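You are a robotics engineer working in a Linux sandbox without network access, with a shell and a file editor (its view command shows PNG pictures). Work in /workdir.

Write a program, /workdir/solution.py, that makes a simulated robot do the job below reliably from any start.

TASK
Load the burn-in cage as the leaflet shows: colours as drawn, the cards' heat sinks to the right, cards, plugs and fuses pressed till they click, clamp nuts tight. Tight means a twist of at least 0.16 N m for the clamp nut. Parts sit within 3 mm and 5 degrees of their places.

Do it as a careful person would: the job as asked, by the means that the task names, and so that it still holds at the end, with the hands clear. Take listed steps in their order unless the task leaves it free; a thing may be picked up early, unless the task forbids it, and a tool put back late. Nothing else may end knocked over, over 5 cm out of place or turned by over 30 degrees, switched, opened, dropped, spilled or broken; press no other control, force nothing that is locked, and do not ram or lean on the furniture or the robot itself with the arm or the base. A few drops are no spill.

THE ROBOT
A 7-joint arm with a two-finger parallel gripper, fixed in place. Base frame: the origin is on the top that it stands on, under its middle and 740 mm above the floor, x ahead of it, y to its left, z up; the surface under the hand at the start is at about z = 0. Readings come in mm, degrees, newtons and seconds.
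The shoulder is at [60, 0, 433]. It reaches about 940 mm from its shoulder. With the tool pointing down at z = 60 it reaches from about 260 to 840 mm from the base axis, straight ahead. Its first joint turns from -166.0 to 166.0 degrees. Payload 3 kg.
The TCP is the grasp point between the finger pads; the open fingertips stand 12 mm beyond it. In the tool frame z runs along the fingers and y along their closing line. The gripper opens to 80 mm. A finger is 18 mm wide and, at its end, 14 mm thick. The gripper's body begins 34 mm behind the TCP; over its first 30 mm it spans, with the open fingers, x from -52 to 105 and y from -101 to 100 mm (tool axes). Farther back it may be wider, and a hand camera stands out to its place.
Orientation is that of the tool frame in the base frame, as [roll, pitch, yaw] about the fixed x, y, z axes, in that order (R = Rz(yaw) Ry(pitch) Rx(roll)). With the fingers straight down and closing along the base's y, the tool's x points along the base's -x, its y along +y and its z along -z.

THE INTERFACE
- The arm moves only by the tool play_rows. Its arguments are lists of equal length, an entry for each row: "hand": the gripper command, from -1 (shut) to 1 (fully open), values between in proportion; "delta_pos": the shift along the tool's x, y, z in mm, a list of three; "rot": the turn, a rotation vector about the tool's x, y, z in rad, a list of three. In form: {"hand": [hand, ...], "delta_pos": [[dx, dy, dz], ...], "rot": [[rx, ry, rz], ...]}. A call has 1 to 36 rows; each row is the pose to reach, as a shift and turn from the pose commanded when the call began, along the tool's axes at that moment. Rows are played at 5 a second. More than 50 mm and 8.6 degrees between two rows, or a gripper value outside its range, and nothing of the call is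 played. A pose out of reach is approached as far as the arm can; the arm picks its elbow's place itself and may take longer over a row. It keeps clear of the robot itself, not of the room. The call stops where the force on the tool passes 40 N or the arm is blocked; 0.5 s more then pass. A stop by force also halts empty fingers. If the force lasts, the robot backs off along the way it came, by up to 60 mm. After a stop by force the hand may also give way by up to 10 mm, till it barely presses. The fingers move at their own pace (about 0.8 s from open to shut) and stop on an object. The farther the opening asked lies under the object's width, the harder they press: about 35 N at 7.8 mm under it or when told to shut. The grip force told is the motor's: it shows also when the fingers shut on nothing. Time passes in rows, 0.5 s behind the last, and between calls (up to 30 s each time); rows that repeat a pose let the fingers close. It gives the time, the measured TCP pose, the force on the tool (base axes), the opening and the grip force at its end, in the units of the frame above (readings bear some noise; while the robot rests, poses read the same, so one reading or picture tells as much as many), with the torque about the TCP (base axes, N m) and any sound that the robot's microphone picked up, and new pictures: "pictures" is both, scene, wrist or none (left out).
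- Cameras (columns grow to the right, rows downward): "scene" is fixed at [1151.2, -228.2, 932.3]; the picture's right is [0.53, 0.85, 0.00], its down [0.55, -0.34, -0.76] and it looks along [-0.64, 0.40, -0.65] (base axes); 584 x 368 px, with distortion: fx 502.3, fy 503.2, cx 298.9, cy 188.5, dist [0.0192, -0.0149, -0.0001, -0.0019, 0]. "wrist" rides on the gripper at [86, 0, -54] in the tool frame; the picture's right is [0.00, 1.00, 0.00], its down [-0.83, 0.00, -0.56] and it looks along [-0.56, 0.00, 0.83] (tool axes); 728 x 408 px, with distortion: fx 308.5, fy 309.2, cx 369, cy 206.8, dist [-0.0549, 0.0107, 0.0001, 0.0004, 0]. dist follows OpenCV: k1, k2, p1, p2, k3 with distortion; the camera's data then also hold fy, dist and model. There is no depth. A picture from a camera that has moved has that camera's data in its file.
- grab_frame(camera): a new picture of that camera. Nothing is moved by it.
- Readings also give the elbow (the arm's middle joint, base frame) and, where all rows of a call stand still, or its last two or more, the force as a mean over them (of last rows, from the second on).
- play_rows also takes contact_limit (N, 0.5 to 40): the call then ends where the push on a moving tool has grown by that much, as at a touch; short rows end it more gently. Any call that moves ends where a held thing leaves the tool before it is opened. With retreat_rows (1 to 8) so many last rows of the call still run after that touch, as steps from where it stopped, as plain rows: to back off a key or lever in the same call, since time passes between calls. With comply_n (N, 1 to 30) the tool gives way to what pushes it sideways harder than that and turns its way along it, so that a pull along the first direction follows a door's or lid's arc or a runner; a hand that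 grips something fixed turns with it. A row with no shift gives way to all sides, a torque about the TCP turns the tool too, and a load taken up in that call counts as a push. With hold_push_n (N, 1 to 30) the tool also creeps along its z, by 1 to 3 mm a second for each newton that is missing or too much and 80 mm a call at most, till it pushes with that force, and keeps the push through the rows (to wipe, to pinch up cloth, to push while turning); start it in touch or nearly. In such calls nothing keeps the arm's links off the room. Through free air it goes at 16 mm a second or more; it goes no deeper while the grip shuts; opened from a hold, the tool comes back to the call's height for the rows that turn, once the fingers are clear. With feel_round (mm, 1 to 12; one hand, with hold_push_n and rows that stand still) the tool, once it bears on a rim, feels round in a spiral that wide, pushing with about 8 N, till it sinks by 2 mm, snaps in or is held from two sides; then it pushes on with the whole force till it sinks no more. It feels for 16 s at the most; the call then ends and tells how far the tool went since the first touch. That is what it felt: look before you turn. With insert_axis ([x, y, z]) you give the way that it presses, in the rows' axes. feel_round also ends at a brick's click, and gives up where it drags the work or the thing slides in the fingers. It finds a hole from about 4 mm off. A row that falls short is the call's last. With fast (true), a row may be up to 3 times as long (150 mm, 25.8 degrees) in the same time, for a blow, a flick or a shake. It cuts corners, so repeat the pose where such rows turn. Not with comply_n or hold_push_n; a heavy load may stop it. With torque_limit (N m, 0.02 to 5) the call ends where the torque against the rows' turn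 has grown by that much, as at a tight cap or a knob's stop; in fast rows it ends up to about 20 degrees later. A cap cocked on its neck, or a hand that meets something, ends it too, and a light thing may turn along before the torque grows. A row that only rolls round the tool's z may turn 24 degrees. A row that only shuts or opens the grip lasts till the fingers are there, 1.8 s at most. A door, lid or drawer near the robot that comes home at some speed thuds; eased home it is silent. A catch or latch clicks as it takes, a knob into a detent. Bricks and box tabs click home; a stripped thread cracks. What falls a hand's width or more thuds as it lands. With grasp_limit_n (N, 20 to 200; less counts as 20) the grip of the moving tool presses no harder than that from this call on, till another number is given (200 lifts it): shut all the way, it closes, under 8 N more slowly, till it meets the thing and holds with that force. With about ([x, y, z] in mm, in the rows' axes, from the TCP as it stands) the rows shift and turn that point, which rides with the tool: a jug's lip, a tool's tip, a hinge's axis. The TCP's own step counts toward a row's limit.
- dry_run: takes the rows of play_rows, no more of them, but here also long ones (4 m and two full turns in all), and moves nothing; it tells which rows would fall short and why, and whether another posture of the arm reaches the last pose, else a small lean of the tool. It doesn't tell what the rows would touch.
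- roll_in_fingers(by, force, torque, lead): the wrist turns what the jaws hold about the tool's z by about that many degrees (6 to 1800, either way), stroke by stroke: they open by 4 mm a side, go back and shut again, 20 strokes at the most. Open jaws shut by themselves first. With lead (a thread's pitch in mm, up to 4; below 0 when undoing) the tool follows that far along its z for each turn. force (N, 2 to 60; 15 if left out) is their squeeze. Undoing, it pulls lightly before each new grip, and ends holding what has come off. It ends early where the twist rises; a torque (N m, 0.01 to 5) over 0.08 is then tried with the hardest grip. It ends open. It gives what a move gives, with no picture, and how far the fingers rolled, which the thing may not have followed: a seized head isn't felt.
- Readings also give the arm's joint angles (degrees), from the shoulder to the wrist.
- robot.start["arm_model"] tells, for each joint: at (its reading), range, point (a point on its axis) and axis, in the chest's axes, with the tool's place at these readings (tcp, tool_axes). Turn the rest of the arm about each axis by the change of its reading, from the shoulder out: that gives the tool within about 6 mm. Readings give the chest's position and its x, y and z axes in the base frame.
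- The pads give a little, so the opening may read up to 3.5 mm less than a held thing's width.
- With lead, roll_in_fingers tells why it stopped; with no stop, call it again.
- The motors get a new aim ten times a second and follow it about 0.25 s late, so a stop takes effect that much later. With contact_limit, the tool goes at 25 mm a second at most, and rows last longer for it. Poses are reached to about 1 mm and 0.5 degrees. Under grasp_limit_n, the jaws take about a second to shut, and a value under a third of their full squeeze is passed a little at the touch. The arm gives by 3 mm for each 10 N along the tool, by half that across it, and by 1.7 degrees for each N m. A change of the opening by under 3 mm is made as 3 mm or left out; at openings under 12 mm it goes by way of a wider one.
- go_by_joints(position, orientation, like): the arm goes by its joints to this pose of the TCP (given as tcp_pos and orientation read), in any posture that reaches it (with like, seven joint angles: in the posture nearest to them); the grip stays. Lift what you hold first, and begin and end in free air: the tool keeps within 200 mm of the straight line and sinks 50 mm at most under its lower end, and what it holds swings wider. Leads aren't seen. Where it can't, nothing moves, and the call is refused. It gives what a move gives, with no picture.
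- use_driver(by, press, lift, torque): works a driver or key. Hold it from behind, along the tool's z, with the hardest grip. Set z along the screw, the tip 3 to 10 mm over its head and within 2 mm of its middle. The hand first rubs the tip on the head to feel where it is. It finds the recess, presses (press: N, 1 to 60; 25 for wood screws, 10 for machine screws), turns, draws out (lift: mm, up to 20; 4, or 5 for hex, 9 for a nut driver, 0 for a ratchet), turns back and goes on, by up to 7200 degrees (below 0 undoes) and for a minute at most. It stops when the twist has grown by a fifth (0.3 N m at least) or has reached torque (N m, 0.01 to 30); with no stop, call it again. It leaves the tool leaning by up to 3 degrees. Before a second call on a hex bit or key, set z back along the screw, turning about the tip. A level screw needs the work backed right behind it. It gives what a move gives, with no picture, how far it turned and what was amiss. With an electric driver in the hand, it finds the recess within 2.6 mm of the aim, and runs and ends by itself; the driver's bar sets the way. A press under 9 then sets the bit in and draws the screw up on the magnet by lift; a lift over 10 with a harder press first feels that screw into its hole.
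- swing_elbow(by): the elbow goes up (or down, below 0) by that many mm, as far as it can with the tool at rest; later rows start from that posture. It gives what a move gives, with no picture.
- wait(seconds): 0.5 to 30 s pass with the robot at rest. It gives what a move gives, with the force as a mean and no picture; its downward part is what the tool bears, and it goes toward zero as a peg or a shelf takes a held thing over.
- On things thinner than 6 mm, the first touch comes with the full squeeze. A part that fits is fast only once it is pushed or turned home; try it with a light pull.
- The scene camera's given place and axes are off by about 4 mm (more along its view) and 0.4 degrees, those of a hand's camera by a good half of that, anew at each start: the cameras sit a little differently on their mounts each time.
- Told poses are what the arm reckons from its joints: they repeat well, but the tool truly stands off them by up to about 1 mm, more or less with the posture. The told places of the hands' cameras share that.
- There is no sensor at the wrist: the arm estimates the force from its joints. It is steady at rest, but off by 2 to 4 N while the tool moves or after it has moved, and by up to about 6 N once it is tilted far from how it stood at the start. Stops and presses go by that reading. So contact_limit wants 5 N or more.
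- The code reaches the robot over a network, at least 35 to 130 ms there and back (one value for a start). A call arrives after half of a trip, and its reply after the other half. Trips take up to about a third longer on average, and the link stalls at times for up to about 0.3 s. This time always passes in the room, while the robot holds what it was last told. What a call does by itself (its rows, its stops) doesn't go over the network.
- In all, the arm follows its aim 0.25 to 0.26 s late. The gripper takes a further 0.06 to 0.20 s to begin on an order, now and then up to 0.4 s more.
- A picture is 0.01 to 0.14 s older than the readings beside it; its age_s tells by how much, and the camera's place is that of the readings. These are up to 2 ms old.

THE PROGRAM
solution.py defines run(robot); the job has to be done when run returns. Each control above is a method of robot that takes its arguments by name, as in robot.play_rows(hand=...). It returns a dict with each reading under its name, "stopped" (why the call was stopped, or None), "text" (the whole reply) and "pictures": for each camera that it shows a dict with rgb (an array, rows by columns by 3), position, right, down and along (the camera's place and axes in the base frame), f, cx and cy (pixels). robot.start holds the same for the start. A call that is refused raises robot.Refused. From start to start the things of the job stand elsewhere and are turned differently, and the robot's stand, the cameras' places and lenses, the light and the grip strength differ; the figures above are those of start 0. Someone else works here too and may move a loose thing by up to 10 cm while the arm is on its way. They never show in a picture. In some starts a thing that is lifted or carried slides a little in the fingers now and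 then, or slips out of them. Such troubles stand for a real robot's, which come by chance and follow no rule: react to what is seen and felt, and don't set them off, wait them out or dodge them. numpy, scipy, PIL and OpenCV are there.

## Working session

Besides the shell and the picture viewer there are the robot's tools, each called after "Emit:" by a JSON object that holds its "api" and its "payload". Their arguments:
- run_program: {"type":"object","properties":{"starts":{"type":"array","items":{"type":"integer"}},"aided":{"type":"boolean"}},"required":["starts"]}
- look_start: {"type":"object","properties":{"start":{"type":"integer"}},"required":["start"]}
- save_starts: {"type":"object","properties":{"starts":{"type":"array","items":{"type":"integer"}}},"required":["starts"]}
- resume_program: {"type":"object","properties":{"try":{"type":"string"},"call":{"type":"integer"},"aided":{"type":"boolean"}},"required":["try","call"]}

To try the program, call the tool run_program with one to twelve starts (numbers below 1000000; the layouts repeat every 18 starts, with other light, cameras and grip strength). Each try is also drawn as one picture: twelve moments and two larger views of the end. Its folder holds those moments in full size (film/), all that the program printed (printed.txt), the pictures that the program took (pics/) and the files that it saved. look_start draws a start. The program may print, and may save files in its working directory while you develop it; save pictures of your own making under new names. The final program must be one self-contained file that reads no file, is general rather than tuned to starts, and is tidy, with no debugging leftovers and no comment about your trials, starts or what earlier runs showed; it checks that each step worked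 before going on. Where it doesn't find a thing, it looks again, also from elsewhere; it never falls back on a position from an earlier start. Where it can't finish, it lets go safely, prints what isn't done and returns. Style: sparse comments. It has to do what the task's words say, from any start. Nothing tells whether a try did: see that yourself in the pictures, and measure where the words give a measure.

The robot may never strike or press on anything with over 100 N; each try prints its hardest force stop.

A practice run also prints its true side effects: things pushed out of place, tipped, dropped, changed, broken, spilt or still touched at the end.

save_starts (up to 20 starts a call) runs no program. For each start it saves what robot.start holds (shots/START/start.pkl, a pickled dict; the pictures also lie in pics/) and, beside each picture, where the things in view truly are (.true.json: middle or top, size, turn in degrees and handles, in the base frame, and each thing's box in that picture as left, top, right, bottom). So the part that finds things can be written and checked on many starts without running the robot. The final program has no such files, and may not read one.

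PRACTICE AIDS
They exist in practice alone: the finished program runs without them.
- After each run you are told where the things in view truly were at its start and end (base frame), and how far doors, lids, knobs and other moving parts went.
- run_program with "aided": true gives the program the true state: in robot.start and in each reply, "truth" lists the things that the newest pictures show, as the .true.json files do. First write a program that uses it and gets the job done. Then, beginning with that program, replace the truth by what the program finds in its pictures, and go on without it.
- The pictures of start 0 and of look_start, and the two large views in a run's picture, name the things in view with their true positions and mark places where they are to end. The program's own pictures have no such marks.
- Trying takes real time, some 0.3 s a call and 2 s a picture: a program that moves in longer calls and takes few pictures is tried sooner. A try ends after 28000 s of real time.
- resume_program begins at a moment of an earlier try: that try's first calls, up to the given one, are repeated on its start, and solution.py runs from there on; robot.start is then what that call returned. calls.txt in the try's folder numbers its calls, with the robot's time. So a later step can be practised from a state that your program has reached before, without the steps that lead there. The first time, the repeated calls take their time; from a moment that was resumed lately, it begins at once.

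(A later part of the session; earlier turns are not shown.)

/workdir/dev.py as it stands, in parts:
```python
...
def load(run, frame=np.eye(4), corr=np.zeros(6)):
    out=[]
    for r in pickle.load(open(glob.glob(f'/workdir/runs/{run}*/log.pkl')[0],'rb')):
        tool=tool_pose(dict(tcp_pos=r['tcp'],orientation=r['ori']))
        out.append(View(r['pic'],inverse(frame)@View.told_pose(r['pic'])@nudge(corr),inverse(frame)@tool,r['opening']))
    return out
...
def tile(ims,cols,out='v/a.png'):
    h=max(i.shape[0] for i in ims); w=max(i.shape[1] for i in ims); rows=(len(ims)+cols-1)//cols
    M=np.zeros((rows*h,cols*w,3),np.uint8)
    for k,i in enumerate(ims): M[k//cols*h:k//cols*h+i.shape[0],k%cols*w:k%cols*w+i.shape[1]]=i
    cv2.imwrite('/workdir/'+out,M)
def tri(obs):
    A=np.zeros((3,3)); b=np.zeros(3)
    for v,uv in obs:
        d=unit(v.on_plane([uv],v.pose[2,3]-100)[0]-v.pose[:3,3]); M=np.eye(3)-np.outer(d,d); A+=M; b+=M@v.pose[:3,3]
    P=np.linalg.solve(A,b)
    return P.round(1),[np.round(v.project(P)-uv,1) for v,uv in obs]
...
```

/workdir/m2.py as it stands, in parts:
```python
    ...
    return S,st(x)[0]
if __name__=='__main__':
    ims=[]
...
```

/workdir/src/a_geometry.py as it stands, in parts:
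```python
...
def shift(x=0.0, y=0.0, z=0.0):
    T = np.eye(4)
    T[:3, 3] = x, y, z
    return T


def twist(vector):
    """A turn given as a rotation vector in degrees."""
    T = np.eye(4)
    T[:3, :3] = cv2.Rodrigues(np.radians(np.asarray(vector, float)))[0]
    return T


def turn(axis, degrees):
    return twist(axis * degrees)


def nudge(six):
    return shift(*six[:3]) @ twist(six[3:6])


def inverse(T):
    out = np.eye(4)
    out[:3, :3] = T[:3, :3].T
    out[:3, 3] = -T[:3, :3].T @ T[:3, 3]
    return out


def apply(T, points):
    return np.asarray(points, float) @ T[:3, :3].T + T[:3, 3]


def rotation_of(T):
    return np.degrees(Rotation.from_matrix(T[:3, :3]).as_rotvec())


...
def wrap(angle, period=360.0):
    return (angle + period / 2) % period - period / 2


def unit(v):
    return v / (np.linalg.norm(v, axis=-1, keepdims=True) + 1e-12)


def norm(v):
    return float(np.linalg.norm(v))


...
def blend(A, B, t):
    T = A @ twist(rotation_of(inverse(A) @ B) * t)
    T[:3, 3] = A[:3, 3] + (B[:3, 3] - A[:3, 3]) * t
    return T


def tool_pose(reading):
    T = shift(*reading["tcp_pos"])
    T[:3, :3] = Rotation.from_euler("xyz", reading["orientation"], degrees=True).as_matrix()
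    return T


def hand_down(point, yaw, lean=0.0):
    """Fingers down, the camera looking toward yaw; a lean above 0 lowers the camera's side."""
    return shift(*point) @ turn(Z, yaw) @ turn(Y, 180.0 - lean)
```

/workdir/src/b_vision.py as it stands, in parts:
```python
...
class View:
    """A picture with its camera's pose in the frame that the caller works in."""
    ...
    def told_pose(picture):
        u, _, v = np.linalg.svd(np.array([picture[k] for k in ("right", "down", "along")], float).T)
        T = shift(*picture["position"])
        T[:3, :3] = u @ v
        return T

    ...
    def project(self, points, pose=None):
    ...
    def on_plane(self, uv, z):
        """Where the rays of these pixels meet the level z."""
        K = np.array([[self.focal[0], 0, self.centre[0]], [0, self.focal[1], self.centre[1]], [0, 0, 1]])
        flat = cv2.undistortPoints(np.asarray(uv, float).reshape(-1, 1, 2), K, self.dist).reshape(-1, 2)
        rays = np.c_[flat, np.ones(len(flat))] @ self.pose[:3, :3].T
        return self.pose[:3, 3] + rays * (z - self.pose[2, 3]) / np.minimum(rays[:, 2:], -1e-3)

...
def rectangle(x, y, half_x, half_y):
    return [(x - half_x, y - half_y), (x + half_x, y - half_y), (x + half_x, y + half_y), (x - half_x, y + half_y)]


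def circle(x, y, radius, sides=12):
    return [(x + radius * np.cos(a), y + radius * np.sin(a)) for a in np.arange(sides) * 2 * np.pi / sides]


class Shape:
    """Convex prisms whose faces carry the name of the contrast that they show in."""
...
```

View /workdir/v/a.png

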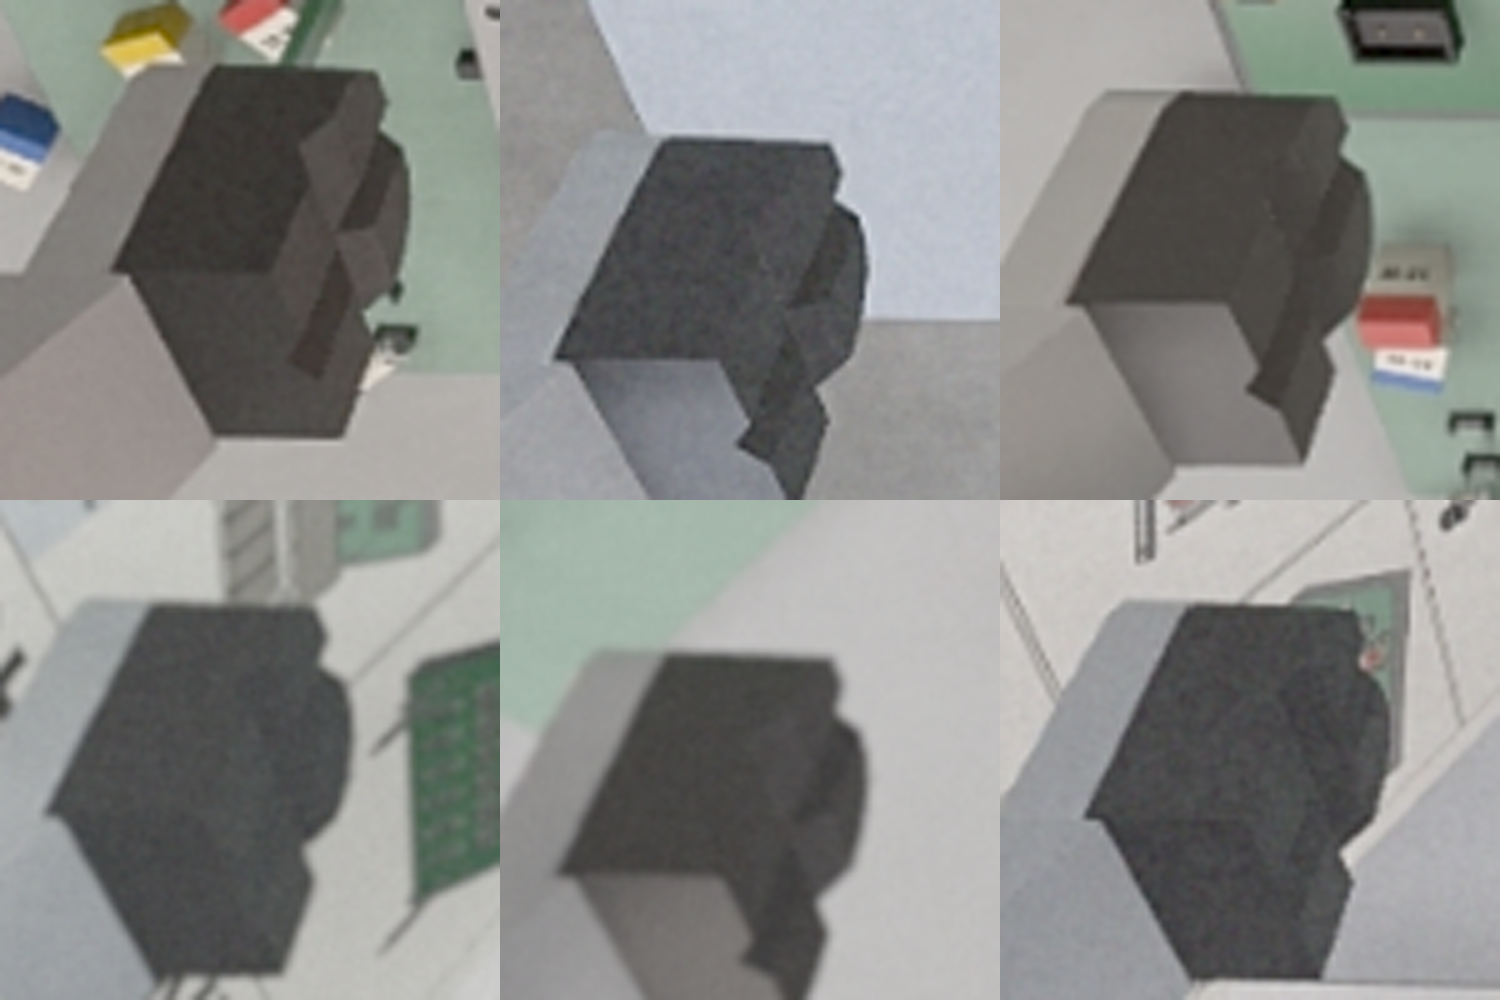

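```bash
cd /workdir; python3 -c "
from dev import *
L=pickle.load(open('runs/005_start0/log.pkl','rb'))
for v,r in zip(load('005'),L):
    M=inverse(v.tool)@v.pose; print(M[:3,3],rotation_of(M), v.tool[:3,3], r['q'][6])
"
```

```text
[ 86.17   0.43 -56.22] [-26.86 -26.76  87.04] [249.7 325.  187.3] -14.1
[ 87.24   0.7  -55.62] [-26.69 -26.79  87.09] [278.7 284.5 189.6] 19.7
[ 85.     0.84 -56.14] [-26.8  -26.7   87.13] [249.9 241.6 166.2] -43.4
[ 86.3    0.35 -56.45] [-26.71 -26.81  87.11] [206.  299.4 166.3] 67.9
[ 84.8   -0.65 -56.  ] [-26.89 -26.84  87.12] [293.4 299.9 166.7] -138.2
[ 85.9  -0.7 -56.3] [-26.78 -26.81  87.08] [249.2 328.1 166.6] 106.7
[ 85.25   0.76 -56.2 ] [-26.8  -26.75  87.11] [204.2 244.5  83. ] 37.0
[ 85.32   1.1  -56.18] [-26.79 -26.71  87.08] [294.7 244.8  83.2] 10.9
[ 86.3  -0.7 -56. ] [-26.75 -26.92  87.11] [294.4 218.9  84.8] 63.7
[ 84.5   -0.2  -56.35] [-26.84 -26.84  87.12] [287.  224.8  89.1] -113.6
[ 83.99  -0.5  -55.63] [-26.88 -26.85  87.1 ] [323.4 224.4  98. ] -162.8
[ 85.15  -0.78 -56.32] [-26.7  -26.87  87.03] [299.7 239.9  87.7] 107.1
[ 84.36  -0.42 -55.26] [-26.95 -26.87  87.12] [391.8 319.4 140.1] -115.9
[ 84.27  -0.07 -55.94] [-26.85 -26.88  87.11] [362.2 322.7 174.9] -108.1
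[ 84.05  -0.5  -55.34] [-26.85 -26.84  87.07] [139.2 305.4 121.1] -98.0
[ 85.2    0.75 -56.35] [-26.85 -26.66  87.12] [  9.9 313.3 142.9] -33.8
[ 84.92   0.9  -55.88] [-26.86 -26.77  87.14] [ 34.  285.5 177.5] -38.0
[ 86.05   0.81 -56.21] [-26.82 -26.67  87.08] [  6.7 435.8  74.5] -18.2
[ 84.33   0.46 -55.82] [-26.82 -26.8   87.13] [ 77.3 395.2 106.7] -83.4
[ 85.14   1.02 -56.12] [-26.69 -26.73  87.17] [521.7 463.2  69.6] -6.8
[ 85.57   0.64 -56.08] [-26.7  -26.71  87.06] [468.9 277.   79.8] 92.4
[ 86.8    0.16 -56.3 ] [-26.68 -26.77  87.1 ] [632.9 158.3  56. ] 9.4
[ 86.5    0.71 -56.15] [-26.7  -26.84  87.12] [612.8 244.9  64.2] 20.3
[ 86.6    0.61 -56.25] [-26.69 -26.86  87.13] [612.8 357.3  74.1] 30.5
[ 86.5    0.71 -56.15] [-26.7  -26.85  87.12] [452.5 357.5  74. ] 40.0
[ 84.2    0.58 -55.63] [-26.86 -26.75  87.11] [439.3 323.5  81.6] -112.4
[ 84.46  -0.1  -56.13] [-26.82 -26.81  87.09] [139.3 252.5 298.7] -134.9
[ 84.86   0.91 -56.23] [-26.81 -26.73  87.15] [421.6 433.5 397.7] -54.3
[ 85.48   1.01 -56.19] [-26.78 -26.75  87.1 ] [502.3 435.7 294.8] -37.4
```

```bash
cd /workdir; cat >> dev.py <<'E'
MOUNT0=shift(86,0,-54)@twist([-26.8,-26.8,87.1])
def load2(run, frame=np.eye(4), corr=np.zeros(6), fine=False):
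    out=[]
    for r in pickle.load(open(glob.glob(f'/workdir/runs/{run}*/log.pkl')[0],'rb')):
        tool=tool_pose(dict(tcp_pos=r['tcp'],orientation=r['ori']))
        if fine: tool[:3,:3]=View.told_pose(r['pic'])[:3,:3]@MOUNT0[:3,:3].T
        out.append(View(r['pic'],inverse(frame)@tool@MOUNT0@nudge(corr),inverse(frame)@tool,r['opening']))
    return out
E
cat > m1.py <<'E'
from dev import *
S=Shape().add(rectangle(0,0,123,93),8,31).add(rectangle(0,0,120,90),30,32.4,top='green')
for k in range(6):
    x=(k-2.5)*32
    S.add(rectangle(x,-40,10.4,14.4),32.4,41.3,'dark','dark').add(rectangle(x,37,4.5,26.9),32.4,41.3,'dark','dark')
for x in(-108,108): S.add(circle(x,37,6,6),32,130)
for fine in (False,True):
    V=load2('005',shift(254,287,0),fine=fine)[:14]; del V[10]
    state=lambda x:(apply(shift(*x[6:9])@turn(Z,x[9]),S.corners),[v.pose@nudge(x[:6]) for v in V])
    x,sh=fit(S,V,state,[3,3,3,1,1,1,3,3,3,1],[14,10,8,6,4,3,2,2])
    print(x,sh); c,eyes=state(x); Y_=[]
    print((MOUNT0@nudge(x[:6]))[:3,3])
    for v,e in zip(V,eyes):
        v.pose=e
        y,sh=fit(S,[v],lambda y:(apply(nudge(y),c),[v.pose]),[2,2,2,.01,.01,1],[3,2,2]); Y_.append(y)
    print(np.std(Y_,0))
    if not fine:
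        from m2 import shapefit
        T=[View(dict(rgb=v.rgb,f=v.focal[0],fy=v.focal[1],cx=v.centre[0],cy=v.centre[1],dist=v.dist),MOUNT0@nudge(x[:6])) for v in V[:6]]
        print(T[0].pose[:3,3])
        v=T[0]
        for n,uv in dict(tip_out=(222.6,288),tip_in=(255,289),top_out=(202.5,329),top_in=(233,329),far_out=(223,362),far_in=(248,362)).items():
            d=v.pose[:3,:3]@np.r_[cv2.undistortPoints(np.array([[uv]],float),np.array([[v.focal[0],0,v.centre[0]],[0,v.focal[1],v.centre[1]],[0,0,1]]),v.dist).ravel(),1]
            xx=-8.7 if 'far' in n else 8.7
            print(n,v.pose[:3,3]+d*(xx-v.pose[0,3])/d[0])
E
python3 m1.py
```

```text
[-1.61  2.05 -1.37 -0.19 -0.33 -0.12  0.69 -0.55 -0.02  0.15] 0.928922908693275
[ 85.08  -1.61 -56.28]
[0.12 0.11 0.17 0.   0.   0.05]
[ 85.08  -1.61 -56.28]
tip_out [  8.7  -49.12   9.12]
tip_in [  8.7  -38.46   8.92]
top_out [  8.7  -49.09  -5.82]
top_in [  8.7  -40.34  -5.59]
far_out [ -8.7  -48.14  -5.88]
far_in [ -8.7  -40.17  -5.66]
[-1.54  2.13 -1.43 -0.17 -0.35 -0.18  0.55 -0.61  0.05  0.2 ] 0.913429978118162
[ 85.05  -1.55 -56.38]
[0.12 0.12 0.16 0.   0.   0.04]
```

```bash
cd /workdir; cat > m4.py <<'E'
from dev import *
corr=np.array([-1.61,2.05,-1.37,-.19,-.33,-.12]); K=shift(254.69,286.45,0)@turn(Z,.15)
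V=load2('005',K,corr); W=load2('003',K,corr)
def plane(v,O,ex,ey,r,res=8,grid=5,gamma=.6):
    x0,x1,y0,y1=r
    A,B=np.meshgrid(x0+(np.arange(int((x1-x0)*res))+.5)/res,y1-(np.arange(int((y1-y0)*res))+.5)/res)
    uv=v.project(np.array(O)+A[...,None]*ex+B[...,None]*ey).astype(np.float32)
    im=cv2.remap(v.rgb[...,::-1].copy(),uv[...,0],uv[...,1],cv2.INTER_CUBIC)
    im=(255*(im.clip(0,255)/255.)**gamma).astype(np.uint8); ov=im.copy()
    for x in np.arange(np.ceil(x0/grid)*grid,x1,grid): u=int(round((x-x0)*res)); cv2.line(ov,(u,0),(u,im.shape[0]),(255,255,0),1)
    for y in np.arange(np.ceil(y0/grid)*grid,y1,grid): u=int(round((y1-y)*res)); cv2.line(ov,(0,u),(im.shape[1],u),(255,255,0),1)
    im=cv2.addWeighted(im,.75,ov,.25,0)
    for x in np.arange(np.ceil(x0/grid/2)*grid*2,x1,grid*2): cv2.putText(im,str(int(x)),(int((x-x0)*res)+2,12),0,.4,(0,255,255),1)
    for y in np.arange(np.ceil(y0/grid/2)*grid*2,y1,grid*2): cv2.putText(im,str(int(y)),(0,int((y1-y)*res)-2),0,.4,(0,255,255),1)
    return im
if __name__=='__main__':
    def T(n,*o): print(n,*tri([(v,np.array([a,b])/3-1/3+np.array(off)) for v,off,a,b in o]))
    A=(V[7],(230,100)); B=(V[9],(230,80)); C=(V[11],(230,90))
    T('clip top front-right-outer',(*A,244,169),(*B,1384-780,268))
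    T('clip top back-left (x small)',(*A,302,291),(*B,1254-780,309))
    T('stop top',(*A,221,178),(*B,1358-780,217))
    tile([plane(V[14],(-172.7,0,0),Y,Z,(-35,70,5,100),5.5),plane(V[7],(0,0,44),X,Y,(15,75,-95,-45),10),plane(V[9],(0,0,44),X,Y,(15,75,-95,-45),10),
      plane(V[15],(0,0,32),X,Y,(-270,-195,-35,20),8),plane(V[21],(0,0,5),X,Y,(335,390,-155,-100),10),plane(V[22],(0,0,13),X,Y,(310,405,-100,0),6)],3)
E
python3 m4.py
```

```text
clip top front-right-outer [ 63.  -83.1  41. ] [array([0.1, 0.1]), array([ 0.1, -0. ])]
clip top back-left (x small) [ 57.1 -66.7  41.2] [array([-0.1, -0.2]), array([-0.2,  0.2])]
stop top [ 67.3 -80.   35.5] [array([-0.3, -0.3]), array([-0.3,  0.3])]
```

View /workdir/v/a.png

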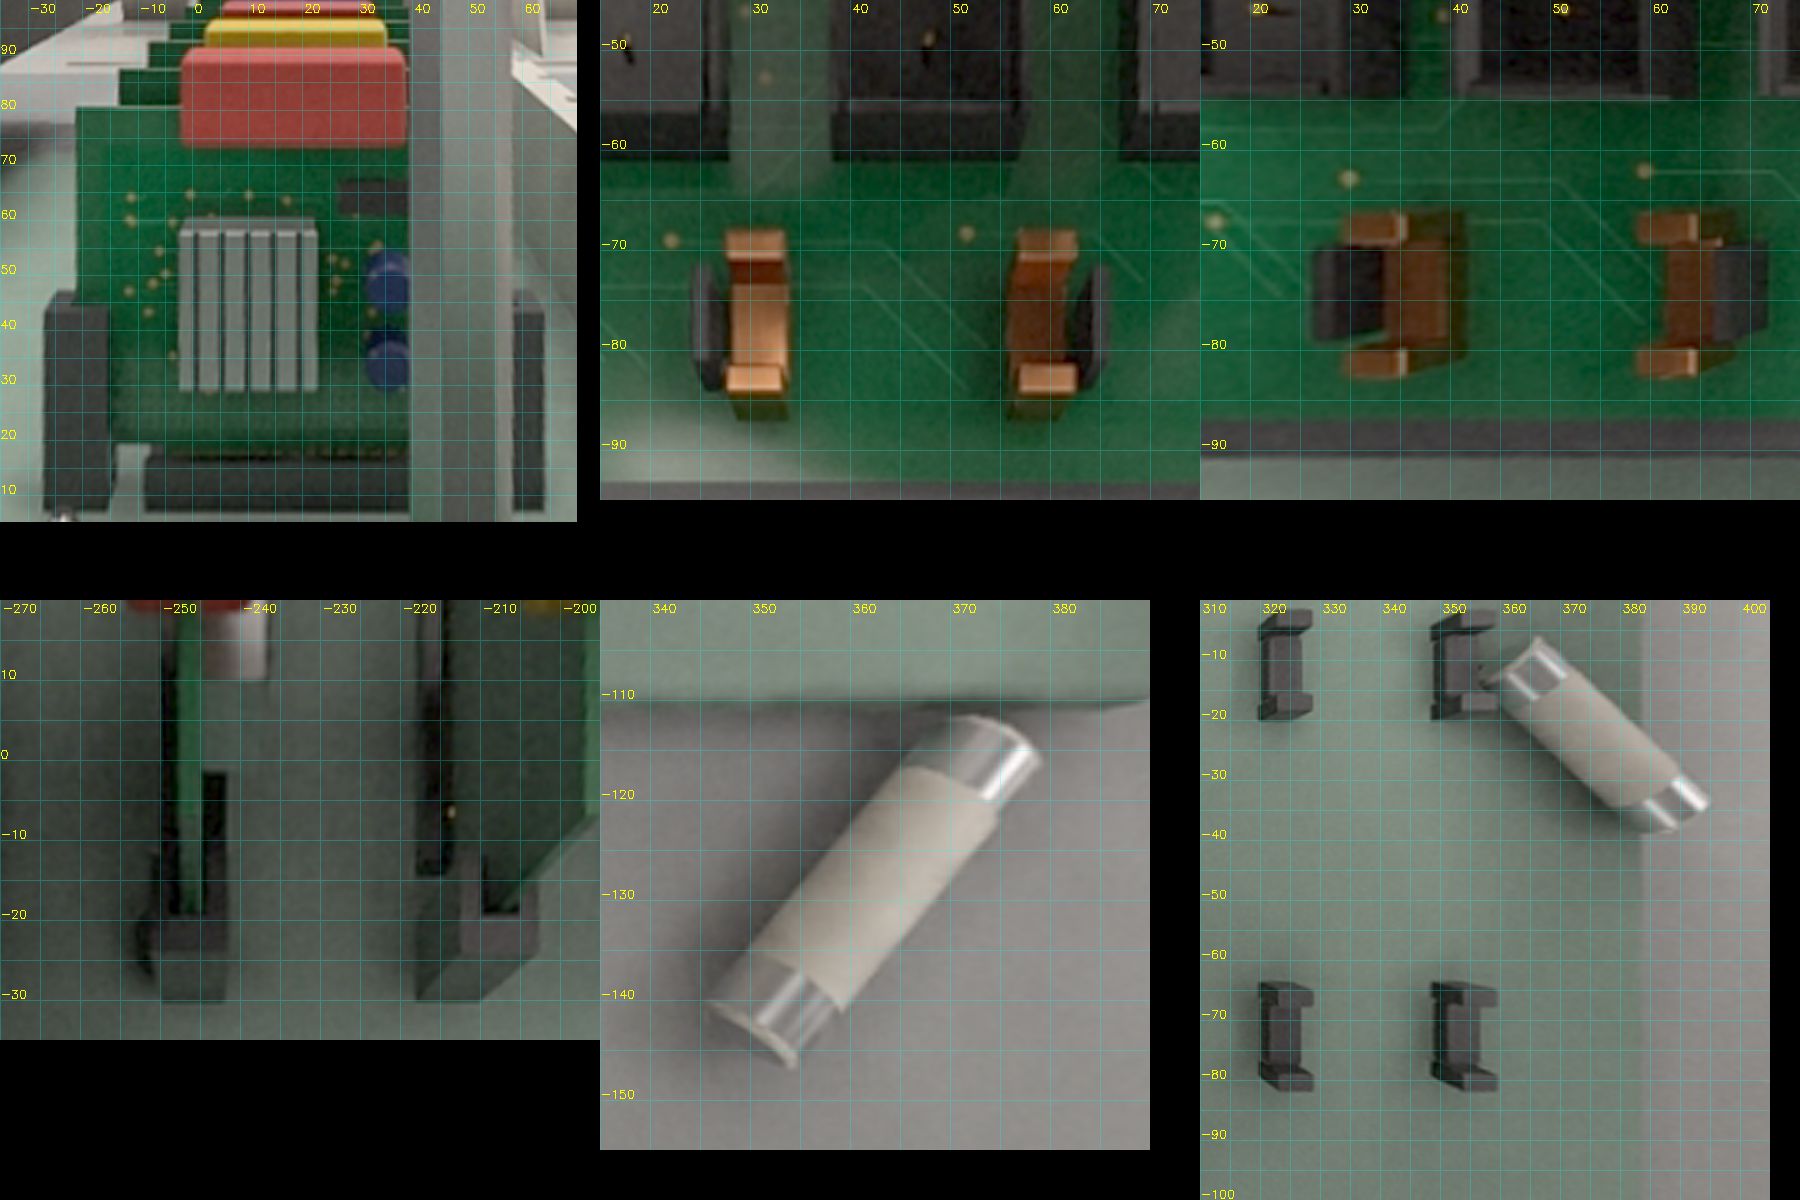

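```bash
cd /workdir; cat > src/c_body.py <<'E'
# ---------------------------------------------------------------- the arm's kinematics and room

LINKS = [(0, 0, 0), (0, 0, -90), (0, 316, 90), (82.5, 0, 90), (-82.5, 384, -90), (0, 0, 90), (88, 0, 90)]
TOOL = shift(z=207.0) @ turn(Z, 135.0)
READ_SIGN = np.array([1, 1, 1, -1, 1, -1, 1])
READ_ZERO = np.array([0, 0, 0, 0, 0, 180, 45])
LINK_BOXES = [(1, (-55, -194, -55), (55, 55, 115)), (2, (-55, -55, -121), (130, 105, 55)),
              (3, (-130, -55, -55), (55, 120, 105)), (4, (-55, -55, -265), (55, 75, -130)),
              (4, (-50, 30, -150), (50, 128, 52)), (5, (-48, -51, -44), (132, 80, 56))]


def link_frames(joints):
    """The frames of the seven joints and of the tool, from the shoulder, for joint readings."""
    T, frames = np.eye(4), []
    for (a, d, alpha), q in zip(LINKS, np.radians(READ_ZERO + READ_SIGN * np.asarray(joints))):
        c, s, ca, sa = np.cos(q), np.sin(q), np.cos(np.radians(alpha)), np.sin(np.radians(alpha))
        T = T @ np.array([[c, -s, 0, a], [s * ca, c * ca, -sa, -sa * d], [s * sa, c * sa, ca, ca * d], [0, 0, 0, 1]])
        frames.append(T)
    return frames + [T @ TOOL]


def postures(tool, limits, step=1.0):
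    """Joint readings that reach a tool pose given from the shoulder, swept over the last joint."""
    last = tool @ inverse(TOOL)
    q7 = np.radians(READ_ZERO[6] + np.arange(limits[6, 0], limits[6, 1], step))
    x6 = np.outer(np.cos(q7), last[:3, 0]) - np.outer(np.sin(q7), last[:3, 1])
    y6 = np.tile(-last[:3, 2], (len(q7), 1))
    z6 = np.cross(x6, y6)
    wrist = last[:3, 3] - 88 * x6
    upper, fore, span = np.hypot(316, 82.5), np.hypot(384, 82.5), np.linalg.norm(wrist, axis=1)
    found = []
    with np.errstate(invalid="ignore"):
        bend = np.arccos((upper ** 2 + fore ** 2 - span ** 2) / (2 * upper * fore))
        q4 = np.arctan2(316, 82.5) + np.arctan2(384, 82.5) + bend - 2 * np.pi
        slant = np.arccos((fore ** 2 + span ** 2 - upper ** 2) / (2 * fore * span)) + np.arctan2(82.5, 384)
        wx, wy = np.sum(wrist * x6, 1), np.sum(wrist * y6, 1)
        for side in (1, -1):
            q6 = np.arctan2(wx, wy) + side * np.arccos(span * np.cos(slant) / np.hypot(wx, wy))
            z5 = np.sin(q6)[:, None] * x6 + np.cos(q6)[:, None] * y6
            x5 = np.cos(q6)[:, None] * x6 - np.sin(q6)[:, None] * y6
            x4 = unit(z5 * np.sum(wrist * z5, 1)[:, None] - wrist)
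            z4 = np.cross(x4, z5)
            q5 = np.arctan2(-np.sum(x5 * z4, 1), np.sum(x5 * x4, 1))
            z3 = np.sin(q4)[:, None] * x4 + np.cos(q4)[:, None] * z5
            x3 = np.cos(q4)[:, None] * x4 - np.sin(q4)[:, None] * z5
            for flip in (1, -1):
                q1, q2 = np.arctan2(flip * z3[:, 1], flip * z3[:, 0]), flip * np.arccos(z3[:, 2])
                z2 = np.c_[-np.sin(q1), np.cos(q1), 0 * q1]
                q3 = np.arctan2(np.sum(x3 * z2, 1), np.sum(x3 * np.cross(z2, z3), 1))
                found.append(np.degrees(np.c_[q1, q2, q3, q4, q5, q6, q7]))
        joints = (np.vstack(found) - READ_ZERO) * READ_SIGN
        joints[:, 5] = wrap(joints[:, 5])
        return joints[np.all((joints >= limits[:, 0]) & (joints <= limits[:, 1]), 1)]


def box(low, high, pose=np.eye(4)):
    """A box as its pose with the half sizes in the last row."""
    low, high = np.array(low, float), np.array(high, float)
    B = pose @ shift(*(low + high) / 2)
    B[3, :3] = np.abs(high - low) / 2
    return B


def carry(T, boxes):
    boxes = np.array(boxes, float).reshape(-1, 4, 4)
    out = boxes.copy()
    out[:, :3] = T[:3, :3] @ boxes[:, :3]
    out[:, :3, 3] += T[:3, 3]
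    return out


def clearance(first, second):
    """The least distance between two sets of boxes, by separating axes."""
    if not len(first) or not len(second):
        return 999.0
    A, B = first[:, None], second[None]
    R = np.swapaxes(A[..., :3, :3], -1, -2) @ B[..., :3, :3]
    t = np.einsum("...ji,...j->...i", A[..., :3, :3], B[..., :3, 3] - A[..., :3, 3])
    a, b = np.broadcast_arrays(A[..., 3, :3], B[..., 3, :3])
    S = np.abs(R)
    along_a = np.abs(t) - a - np.einsum("...ij,...j->...i", S, b)
    along_b = np.abs(np.einsum("...ij,...i->...j", R, t)) - b - np.einsum("...ij,...i->...j", S, a)
    apart = np.maximum(along_a.max(-1), along_b.max(-1))
    near = apart < 40
    if near.any():
        R, S, t, a, b = R[near], S[near], t[near], a[near], b[near]
        p, q = [1, 2, 0], [2, 0, 1]
        across = (np.abs(t[:, q, None] * R[:, p] - t[:, p, None] * R[:, q])
                  - a[:, p, None] * S[:, q] - a[:, q, None] * S[:, p]
                  - b[:, None, p] * S[:, :, q] - b[:, None, q] * S[:, :, p] - 1e-3)
        apart[near] = np.maximum(apart[near], (across / np.sqrt(np.maximum(1 - R * R, 1e-4))).max((1, 2)))
    return float(apart.min())


def finger_boxes(opening):
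    h = opening / 2
    parts = [((-9, h, -7), (9, h + 14.5, 10)), ((-7, h, 10), (7, h + 14.5, 12)),
             ((-10, h + 8, -15), (10, h + 21, -7)), ((-11, h + 12, -35), (11, h + 27, -15))]
    return np.array([box(np.multiply(low, (1, s, 1)), np.multiply(high, (1, s, 1))) for low, high in parts for s in (1, -1)])


HAND_BOXES = np.array([
    box((-19, -101, -44), (19, 101, -34)), box((-23, -103, -70), (23, 103, -44)), box((-29, -103, -118), (29, 103, -70)),
    box((-53, -17, -84), (-23, 17, -45)), box((-14, -14, -14), (14, 14, 14), shift(95, 0, -67) @ turn(Y, -34)),
    box((25, -7, -103), (85, 7, -70)), box((-46, -96, -165), (46, 96, -115))])


def arm_boxes(frames):
    return np.array([box(low, high, frames[k]) for k, low, high in LINK_BOXES])


E
cat > k1.py <<'E'
from dev import *
d=pickle.load(open('shots/0/start.pkl','rb')); LIM=np.array(d['arm_model']['range']); SH=shift(60,0,433)
L=pickle.load(open('runs/005_start0/log.pkl','rb'))
for r in L[:29:4]:
    T=SH@link_frames(r['q'])[-1]; U=tool_pose(dict(tcp_pos=r['tcp'],orientation=r['ori']))
    Q=postures(inverse(SH)@U,LIM); e=np.abs(Q-r['q']).max(1)
    print(T[:3,3]-U[:3,3],rotation_of(inverse(U)@T),len(Q),e.min().round(1),max(gap(SH@link_frames(q)[-1],U)[0] for q in Q[::9]))
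KITS={}
for s in range(18):
    g=json.load(open(f'shots/{s}/pics/000_scene.true.json'))['things'][0]
    KITS[s]=shift(*g['centre'][:2])@turn(Z,g['yaw'])@shift(257.5,-96.5)
pickle.dump(KITS,open('kits.pkl','wb'))
for s in (0,1,2,14,9,11):
    K=KITS[s]; print('start',s,K[:3,3],(inverse(K)@SH)[:3,3])
    for x in (-352.5,-316.5,-280.5,-244.5,-172.5):
        out=[]
        for yaw in (90,-90,180,0):
            ok=[]
            for lean in range(-45,46,5):
                Q=postures(inverse(SH)@K@hand_down((x,18.5,86 if abs(yaw)==90 else 93),yaw,lean),LIM)
                Q=Q[np.minimum(Q-LIM[:,0],LIM[:,1]-Q).min(1)>3]
                if len(Q): ok.append((lean,int(Q[:,3].max())))
            out.append((yaw,[o for o in ok if o[0]==0] or ok))
        print('  ',x,out)
# pole
for s,uv in ((7,(305/1.3,(657-530)/1.3)),(14,((1615-946)/1.3,(985-530)/1.3)),(0,(181,110)),(1,(703-584,68)),(3,(227,430-368))):
    p=pickle.load(open(f'shots/{s}/start.pkl','rb'))['pictures']['scene']; print(View(p,View.told_pose(p)).on_plane([uv],108))
p=pickle.load(open(f'shots/7/start.pkl','rb'))['pictures']['scene']; print(View(p,View.told_pose(p)).on_plane(np.array([(183,672-530),(192,760-530),(361,725-530),(325,652-530)])/1.3,100))
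E
python3 k1.py
```

```text
[0.39 0.33 0.13] [ 0.04 -0.08  0.03] 175 0.5 7.866192676771133e-13
[-0.64 -0.27 -0.68] [-0.12 -0.09 -0.07] 296 0.3 1.11679598287472e-12
[0.51 0.5  0.25] [-0.05  0.06  0.08] 423 3.3 7.236381552771727e-13
[-0.73  0.26  0.04] [-0.06 -0.13 -0.05] 152 0.2 1.358605277655115e-12
[-0.03 -0.44 -0.26] [ 0.03 -0.01 -0.09] 325 1.0 2.7826072823113533e-12
[ 0.04  0.24 -0.13] [-0.06  0.06  0.02] 614 0.4 1.313639603311756e-12
[-0.26 -0.23 -0.27] [ 0.06 -0.06  0.07] 138 0.3 9.927276321703277e-13
[-0.1  -0.28 -0.22] [-0.03 -0.01  0.04] 148 0.8 2.152557525364669e-12
start 0 [254.5 286.5   0. ] [-194.5 -286.5  433. ]
   -352.5 [(90, [(0, 160)]), (-90, [(0, 160)]), (180, [(0, 160)]), (0, [(0, 160)])]
   -316.5 [(90, [(0, 162)]), (-90, [(0, 162)]), (180, [(0, 163)]), (0, [(0, 163)])]
   -280.5 [(90, [(0, 164)]), (-90, [(0, 164)]), (180, [(0, 164)]), (0, [(0, 164)])]
   -244.5 [(90, [(0, 165)]), (-90, [(0, 165)]), (180, [(0, 166)]), (0, [(0, 166)])]
   -172.5 [(90, [(0, 165)]), (-90, [(0, 165)]), (180, [(0, 166)]), (0, [(0, 166)])]
start 1 [354.5 286.5   0. ] [-294.5 -286.5  433. ]
   -352.5 [(90, [(0, 165)]), (-90, [(0, 165)]), (180, [(0, 165)]), (0, [(0, 165)])]
   -316.5 [(90, [(0, 165)]), (-90, [(0, 165)]), (180, [(0, 166)]), (0, [(0, 166)])]
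   -280.5 [(90, [(0, 165)]), (-90, [(0, 165)]), (180, [(0, 166)]), (0, [(0, 166)])]
   -244.5 [(90, [(0, 165)]), (-90, [(0, 165)]), (180, [(0, 166)]), (0, [(0, 166)])]
   -172.5 [(90, [(0, 162)]), (-90, [(0, 162)]), (180, [(0, 163)]), (0, [(0, 163)])]
start 2 [495.5 363.5   0. ] [435.5 363.5 433. ]
   -352.5 [(90, []), (-90, []), (180, [(30, 38), (35, 45), (40, 49), (45, 51)]), (0, [(-45, 51), (-40, 49), (-35, 45), (-30, 38)])]
   -316.5 [(90, []), (-90, []), (180, [(15, 43), (20, 52), (25, 58), (30, 62), (35, 65), (40, 67), (45, 68)]), (0, [(-45, 68), (-40, 67), (-35, 65), (-30, 62), (-25, 58), (-20, 52), (-15, 43)])]
   -280.5 [(90, [(-45, 60), (-40, 60), (-35, 59), (-30, 58), (-25, 56), (-20, 54), (-15, 51), (-10, 47), (-5, 41)]), (-90, [(5, 41), (10, 47), (15, 51), (20, 54), (25, 56), (30, 58), (35, 59), (40, 60), (45, 60)]), (180, [(0, 29)]), (0, [(0, 29)])]
   -244.5 [(90, [(0, 60)]), (-90, [(0, 60)]), (180, [(0, 61)]), (0, [(0, 61)])]
   -172.5 [(90, [(0, 85)]), (-90, [(0, 85)]), (180, [(0, 86)]), (0, [(0, 86)])]
start 14 [445.5 313.5   0. ] [385.5 313.5 433. ]
   -352.5 [(90, [(-45, 56), (-40, 56), (-35, 55), (-30, 55), (-25, 53), (-20, 51), (-15, 49), (-10, 45), (-5, 39)]), (-90, [(5, 39), (10, 45), (15, 49), (20, 51), (25, 53), (30, 55), (35, 55), (40, 56), (45, 56)]), (180, [(0, 29)]), (0, [(0, 29)])]
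   -316.5 [(90, [(0, 60)]), (-90, [(0, 60)]), (180, [(0, 61)]), (0, [(0, 61)])]
   -280.5 [(90, [(0, 75)]), (-90, [(0, 75)]), (180, [(0, 76)]), (0, [(0, 76)])]
   -244.5 [(90, [(0, 86)]), (-90, [(0, 86)]), (180, [(0, 87)]), (0, [(0, 87)])]
   -172.5 [(90, [(0, 104)]), (-90, [(0, 104)]), (180, [(0, 105)]), (0, [(0, 105)])]
start 9 [607.16 -93.68   0.  ] [453.14 320.65 433.  ]
   -352.5 [(90, []), (-90, []), (180, [(30, 39), (35, 46), (40, 50), (45, 52)]), (0, [(-45, 52), (-40, 50), (-35, 46), (-30, 39)])]
   -316.5 [(90, []), (-90, []), (180, [(15, 45), (20, 53), (25, 59), (30, 63), (35, 66), (40, 68), (45, 69)]), (0, [(-45, 69), (-40, 68), (-35, 66), (-30, 63), (-25, 59), (-20, 53), (-15, 45)])]
   -280.5 [(90, [(0, 29)]), (-90, [(0, 29)]), (180, [(0, 34)]), (0, [(0, 34)])]
   -244.5 [(90, [(0, 61)]), (-90, [(0, 61)]), (180, [(0, 62)]), (0, [(0, 62)])]
   -172.5 [(90, [(0, 87)]), (-90, [(0, 87)]), (180, [(0, 87)]), (0, [(0, 87)])]
start 11 [382.84  22.68   0.  ] [-212.25 -244.33  433.  ]
   -352.5 [(90, [(0, 167)]), (-90, [(0, 167)]), (180, [(0, 167)]), (0, [(0, 167)])]
   -316.5 [(90, [(0, 169)]), (-90, [(0, 169)]), (180, [(0, 169)]), (0, [(0, 169)])]
   -280.5 [(90, [(0, 170)]), (-90, [(0, 170)]), (180, [(0, 170)]), (0, [(0, 170)])]
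   -244.5 [(90, [(0, 170)]), (-90, [(0, 170)]), (180, [(0, 170)]), (0, [(0, 170)])]
   -172.5 [(90, [(0, 170)]), (-90, [(0, 170)]), (180, [(0, 170)]), (0, [(0, 170)])]
[[-140.87  168.8   108.  ]]
[[-168.86  179.12  108.  ]]
[[-177.74  176.59  108.  ]]
[[-136.43  152.1   108.  ]]
[[-129.4   157.73  108.  ]]
[[-184.58 -119.7   100.  ]
 [ 153.17 -123.9   100.  ]
 [ 159.07  217.92  100.  ]
 [-161.88  224.67  100.  ]]
```

```bash
cd /workdir; cat > x_arm.py <<'E'
import pickle
LOG=[]
def brief(r):
    t=r['text'].split('\n'); keep=[l for l in t if not l.startswith(('chest','elbow','joints allow','tcp_pos','orientation'))]
    return '; '.join(keep)
class Arm:
    def __init__(s,robot,kit):
        s.robot,s.reading,s.kit=robot,robot.start,kit
        s.limits=np.array(robot.start['arm_model']['range']) if 'arm_model' in robot.start else np.array([[-164.0, 164.0], [-99.0, 99.0], [-164.0, 164.0], [6.0, 174.0], [-164.0, 164.0], [-33.0, 179.0], [-209.0, 119.0]])
        s.aim=s.pose; s.width=80. if s.reading['grip_force']<2 else 0.; s.trim=np.eye(4)
    @property
    def pose(s): return inverse(s.kit)@tool_pose(s.reading)
    def note(s,r,tag=''):
        s.reading=r
        if r['stopped']: s.aim=s.pose; s.trim=np.eye(4)
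        P=s.pose
        print(tag,P[:3,3].round(2),'err',(P[:3,3]-(s.aim@inverse(s.trim))[:3,3]).round(2),rotation_of(P@inverse(s.aim@inverse(s.trim))).round(2),brief(r))
        return r
    def play(s,poses,tag='',**kw):
        rows=[inverse(s.aim)@p for p in poses]
        r=s.robot.play_rows(hand=[float(s.width/40-1)]*len(rows),delta_pos=[p[:3,3].tolist() for p in rows],rot=[np.radians(rotation_of(p)).tolist() for p in rows],**kw)
        s.aim=poses[-1]
        return s.note(r,tag)
    def line(s,T,step=30,hold=1,tag='line',**kw):
        T=T@s.trim; d,a=gap(s.aim,T); n=int(max(1,np.ceil(d/step),np.ceil(a/7)))
        return s.play([blend(s.aim,T,(k+1)/n) for k in range(n)]+[T]*hold,tag,**kw)
    def settle(s,T,n=2):
        for k in range(n):
            s.trim=s.trim@inverse(s.pose)@T
            s.line(T,tag='settle')
    def grip(s,w,**kw):
        s.width=w; return s.play([s.aim],'grip',**kw)
    def travel(s,T):
        B=s.kit@T; Q=postures(inverse(shift(60,0,433))@B,s.limits); q0=np.array(s.reading['joint angles'])
        m=np.minimum(Q-s.limits[:,0],s.limits[:,1]-Q)
        el=np.array([link_frames(q)[3][2,3] for q in Q])
        cost=np.sum(np.clip(15-m,0,None)**2,1)+.02*np.sum(Q[:,[2,4]]**2,1)*.2-el*.3+.002*np.sum((Q-q0)**2,1)
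        q=Q[np.argmin(cost)]; print('want',q.round(1))
        r=s.robot.go_by_joints(position=B[:3,3].tolist(),orientation=Rotation.from_matrix(B[:3,:3]).as_euler('xyz',degrees=True).tolist(),like=q.tolist())
        s.aim=T; s.trim=np.eye(4); return s.note(r,'travel')
    def shot(s,name=''):
        pic=s.robot.grab_frame(camera='wrist')['pictures']['wrist']; r=s.reading
        LOG.append(dict(pic=pic,name=name,tcp=r['tcp_pos'],ori=r['orientation'],q=r['joint angles'],opening=r['opening'],truth=r.get('truth')))
        pickle.dump(LOG,open('log.pkl','wb'))
    def truth(s,name):
        r=s.robot.grab_frame(camera='scene')
        for t in r.get('truth',[]):
            if name in t['name']: print('   TRUE',t['name'],apply(inverse(s.kit),t['centre']).round(1),t['yaw'],t['tilt'],t['foot_top_z'])
np.set_printoptions(suppress=True,precision=2,linewidth=200)
E
cat > e4.py <<'E'
def run(robot):
    a=Arm(robot,shift(354.6,286.5,0))
    for y0,y1 in ((96.3,-5),(152.3,79)):
        a.travel(hand_down((-257.7,y0,180),0)); a.grip(26)
        T=hand_down((-257.7,y0,75),0); a.line(T); a.settle(T); a.shot()
        T=hand_down((-257.7,y0,60),0); a.line(T,5,contact_limit=8); a.settle(T,1)
        a.grip(0); a.shot()
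        a.line(hand_down((-257.7,y0,200),0))
        a.travel(hand_down((0,y1,200),0)); 
        T=hand_down((0,y1,112),0); a.line(T); a.settle(T); a.shot()
        a.line(hand_down((0,y1,95),0),2,contact_limit=8)
        a.line(hand_down((0,y1,82),0),2,contact_limit=8)
        a.grip(26); a.line(hand_down((0,y1,200),0)); a.shot(); a.truth('guide')
    for x0,x1 in ((-172.7,-80),):
        a.travel(hand_down((x0,18.3,200),90)); a.grip(24)
        T=hand_down((x0,18.3,110),90); a.line(T); a.settle(T); a.shot()
        T=hand_down((x0,18.3,86),90); a.line(T,5,contact_limit=8); a.settle(T,1)
        a.grip(0); a.shot()
        a.line(hand_down((x0,18.3,130),90),10)
        a.line(hand_down((x0,18.3,230),90))
        a.travel(hand_down((x1,37,230),90))
        T=hand_down((x1,37,156),90); a.line(T); a.settle(T); a.shot()
        a.line(hand_down((x1,37,135),90),2,contact_limit=8)
        a.line(hand_down((x1,37,105),90),2,contact_limit=8)
        a.line(hand_down((x1,37,98),90),1,contact_limit=30)
        a.grip(19); a.line(hand_down((x1,37,200),90)); a.shot(); a.truth('red driver')
E
cat src/[abc]_*.py x_arm.py e4.py > solution.py
```

```text
(no output)
```

Emit:
{"api": "run_program", "payload": {"starts": [1], "aided": true}}

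```text
start 1: the program ran to its end; ended at 84 s after 68 calls; force stops 0; side effects: none; picture: runs/006_start1/film.png
truly, at the start (base frame, mm): card guide middle [97.0, 383.0, 33.0], turned 0.0 degrees; card guide middle [97.0, 439.0, 33.0], turned 180.0 degrees; hold-down bar middle [615.0, 357.0, 20.0], turned 0.0 degrees; red driver card middle [110.0, 305.0, 50.0], turned 0.0 degrees; red load plug middle [585.0, 191.0, 16.0], turned -130.0 degrees; blue driver card middle [2.0, 305.0, 50.0], turned 0.0 degrees; blue load plug middle [643.0, 270.0, 16.0], turned -142.0 degrees; yellow driver card middle [146.0, 305.0, 50.0], turned 0.0 degrees; yellow load plug middle [542.0, 195.0, 16.0], turned 116.0 degrees; yellow driver card middle [38.0, 305.0, 50.0], turned 0.0 degrees; yellow load plug middle [594.0, 319.0, 16.0], turned -91.0 degrees; red driver card middle [182.0, 305.0, 50.0], turned 0.0 degrees; red load plug middle [530.0, 277.0, 23.0], turned 0.0 degrees; blue driver card middle [74.0, 305.0, 50.0], turned 0.0 degrees; blue load plug middle [630.0, 215.0, 23.0], turned 0.0 degrees; cartridge fuse middle [728.0, 186.0, 13.0], turned 132.0 degrees
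truly, at the end (base frame, mm): card guide middle [355.0, 282.0, 57.0], turned 0.0 degrees; card guide middle [355.0, 367.0, 57.0], turned -180.0 degrees; hold-down bar middle [615.0, 357.0, 20.0], turned 0.0 degrees; red driver card middle [110.0, 305.0, 50.0], turned 0.0 degrees; red load plug middle [585.0, 191.0, 16.0], turned -127.0 degrees; blue driver card middle [2.0, 305.0, 50.0], turned 0.0 degrees; blue load plug middle [643.0, 270.0, 16.0], turned -134.0 degrees; yellow driver card middle [146.0, 305.0, 50.0], turned 0.0 degrees; yellow load plug middle [542.0, 195.0, 16.0], turned 116.0 degrees; yellow driver card middle [38.0, 305.0, 50.0], turned 0.0 degrees; yellow load plug middle [594.0, 319.0, 16.0], turned -88.0 degrees; red driver card middle [277.0, 325.0, 74.0], turned 0.0 degrees; red load plug middle [530.0, 277.0, 23.0], turned 0.0 degrees; blue driver card middle [74.0, 305.0, 50.0], turned 0.0 degrees; blue load plug middle [630.0, 215.0, 23.0], turned 0.0 degrees; cartridge fuse middle [728.0, 186.0, 13.0], turned 132.0 degrees
-79.4  36.7 230.7] err [ 0.6 -0.3  0.7] [ 0.   0.2 -0.1] time: 67.9; contact_force: [-0.6, 0.8, 0.3]; torque: [-0.28, -0.18, 0.01]; opening: 11.2; grip_force: 33.2; joint angles: [58.8, -2.9, -2.5, 158.4, 0.1, 24.6, -33.6]
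line [-80.   36.2 156.5] err [ 0.  -0.8  0.5] [ 0.1  0.2 -0.1] time: 69.2; contact_force: [-0.9, -0.5, -0.6]; torque: [0.0, -0.14, 0.1]; opening: 11.2; grip_force: 32.6; joint angles: [62.5, 12.1, -4.8, 157.1, 6.1, 11.0, -38.1]
settle [-80.3  37.7 156.3] err [-0.3  0.7  0.3] [-0.3 -0.2 -0.1] time: 70.2; contact_force: [-0.8, -0.3, -0.3]; torque: [0.01, -0.17, 0.07]; opening: 11.2; grip_force: 33.3; joint angles: [63.7, 12.2, -5.8, 156.9, 4.8, 11.1, -36.6]
settle [-79.5  37.  155.5] err [ 0.5  0.  -0.5] [0.1 0.2 0.4] time: 71.1; contact_force: [-2.2, -0.7, 0.4]; torque: [0.01, -0.26, 0.02]; opening: 11.2; grip_force: 33.2; joint angles: [62.3, 12.3, -4.6, 156.9, 6.1, 11.0, -38.6]
line [-79.2  37.2 134.2] err [ 0.8  0.2 -0.8] [0.1 0.1 0.4] time: 74.1; contact_force: [-0.1, 1.6, 0.5]; torque: [-0.17, -0.09, 0.09]; opening: 11.2; grip_force: 32.4; joint angles: [60.7, 16.9, -2.8, 155.8, 7.3, 7.4, -39.5]
line [-79.1  37.4 115.6] err [0. 0. 0.] [0. 0. 0.] time: 77.2; contact_force: [-0.8, 0.7, -0.2]; torque: [-0.03, -0.29, 0.05]; opening: 11.2; grip_force: 33.0; joint angles: [59.6, 20.9, -1.4, 154.8, 7.8, 4.2, -39.8]; stopped in row 12: the force on the tool changed by as much as was asked; the commanded pose now lies on the row's line, as far along as the tool got
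line [-77.8  37.2 110.9] err [0. 0. 0.] [0. 0. 0.] time: 81.2; contact_force: [2.2, 3.1, -0.1]; torque: [-0.09, 0.28, -0.01]; opening: 11.2; grip_force: 33.3; joint angles: [57.1, 21.9, 0.5, 154.1, 8.1, 4.3, -40.3]; heard: snap; stopped in row 17: the force on the tool changed by as much as was asked; the commanded pose now lies on the row's line, as far along as the tool got
grip [-75.1  36.9 111.3] err [ 2.7 -0.3  0.4] [ 0.1 -0.4 -0.2] time: 82.1; contact_force: [12.0, 0.7, 0.9]; mean force: [8.53, 1.35, 0.1]; torque: [-0.15, -0.03, 0.04]; opening: 17.2; grip_force: 0.1; joint angles: [57.6, 21.8, -0.2, 154.1, 7.9, 4.1, -40.1]
line [-82.8  36.  199.4] err [-2.8 -1.  -0.6] [-0.1 -0.9  0. ] time: 83.5; contact_force: [-0.6, 1.6, -1.2]; torque: [-0.12, -0.07, 0.14]; opening: 19.1; grip_force: 0.1; joint angles: [65.0, 2.8, -8.1, 158.9, -1.5, 17.9, -31.7]
   TRUE red driver card [-244.6   18.5   50. ] 0.0 1 [10.0, 90.0]
   TRUE red driver card [-77.6  38.5  74. ] 0.0 2 [34.0, 114.0]
```

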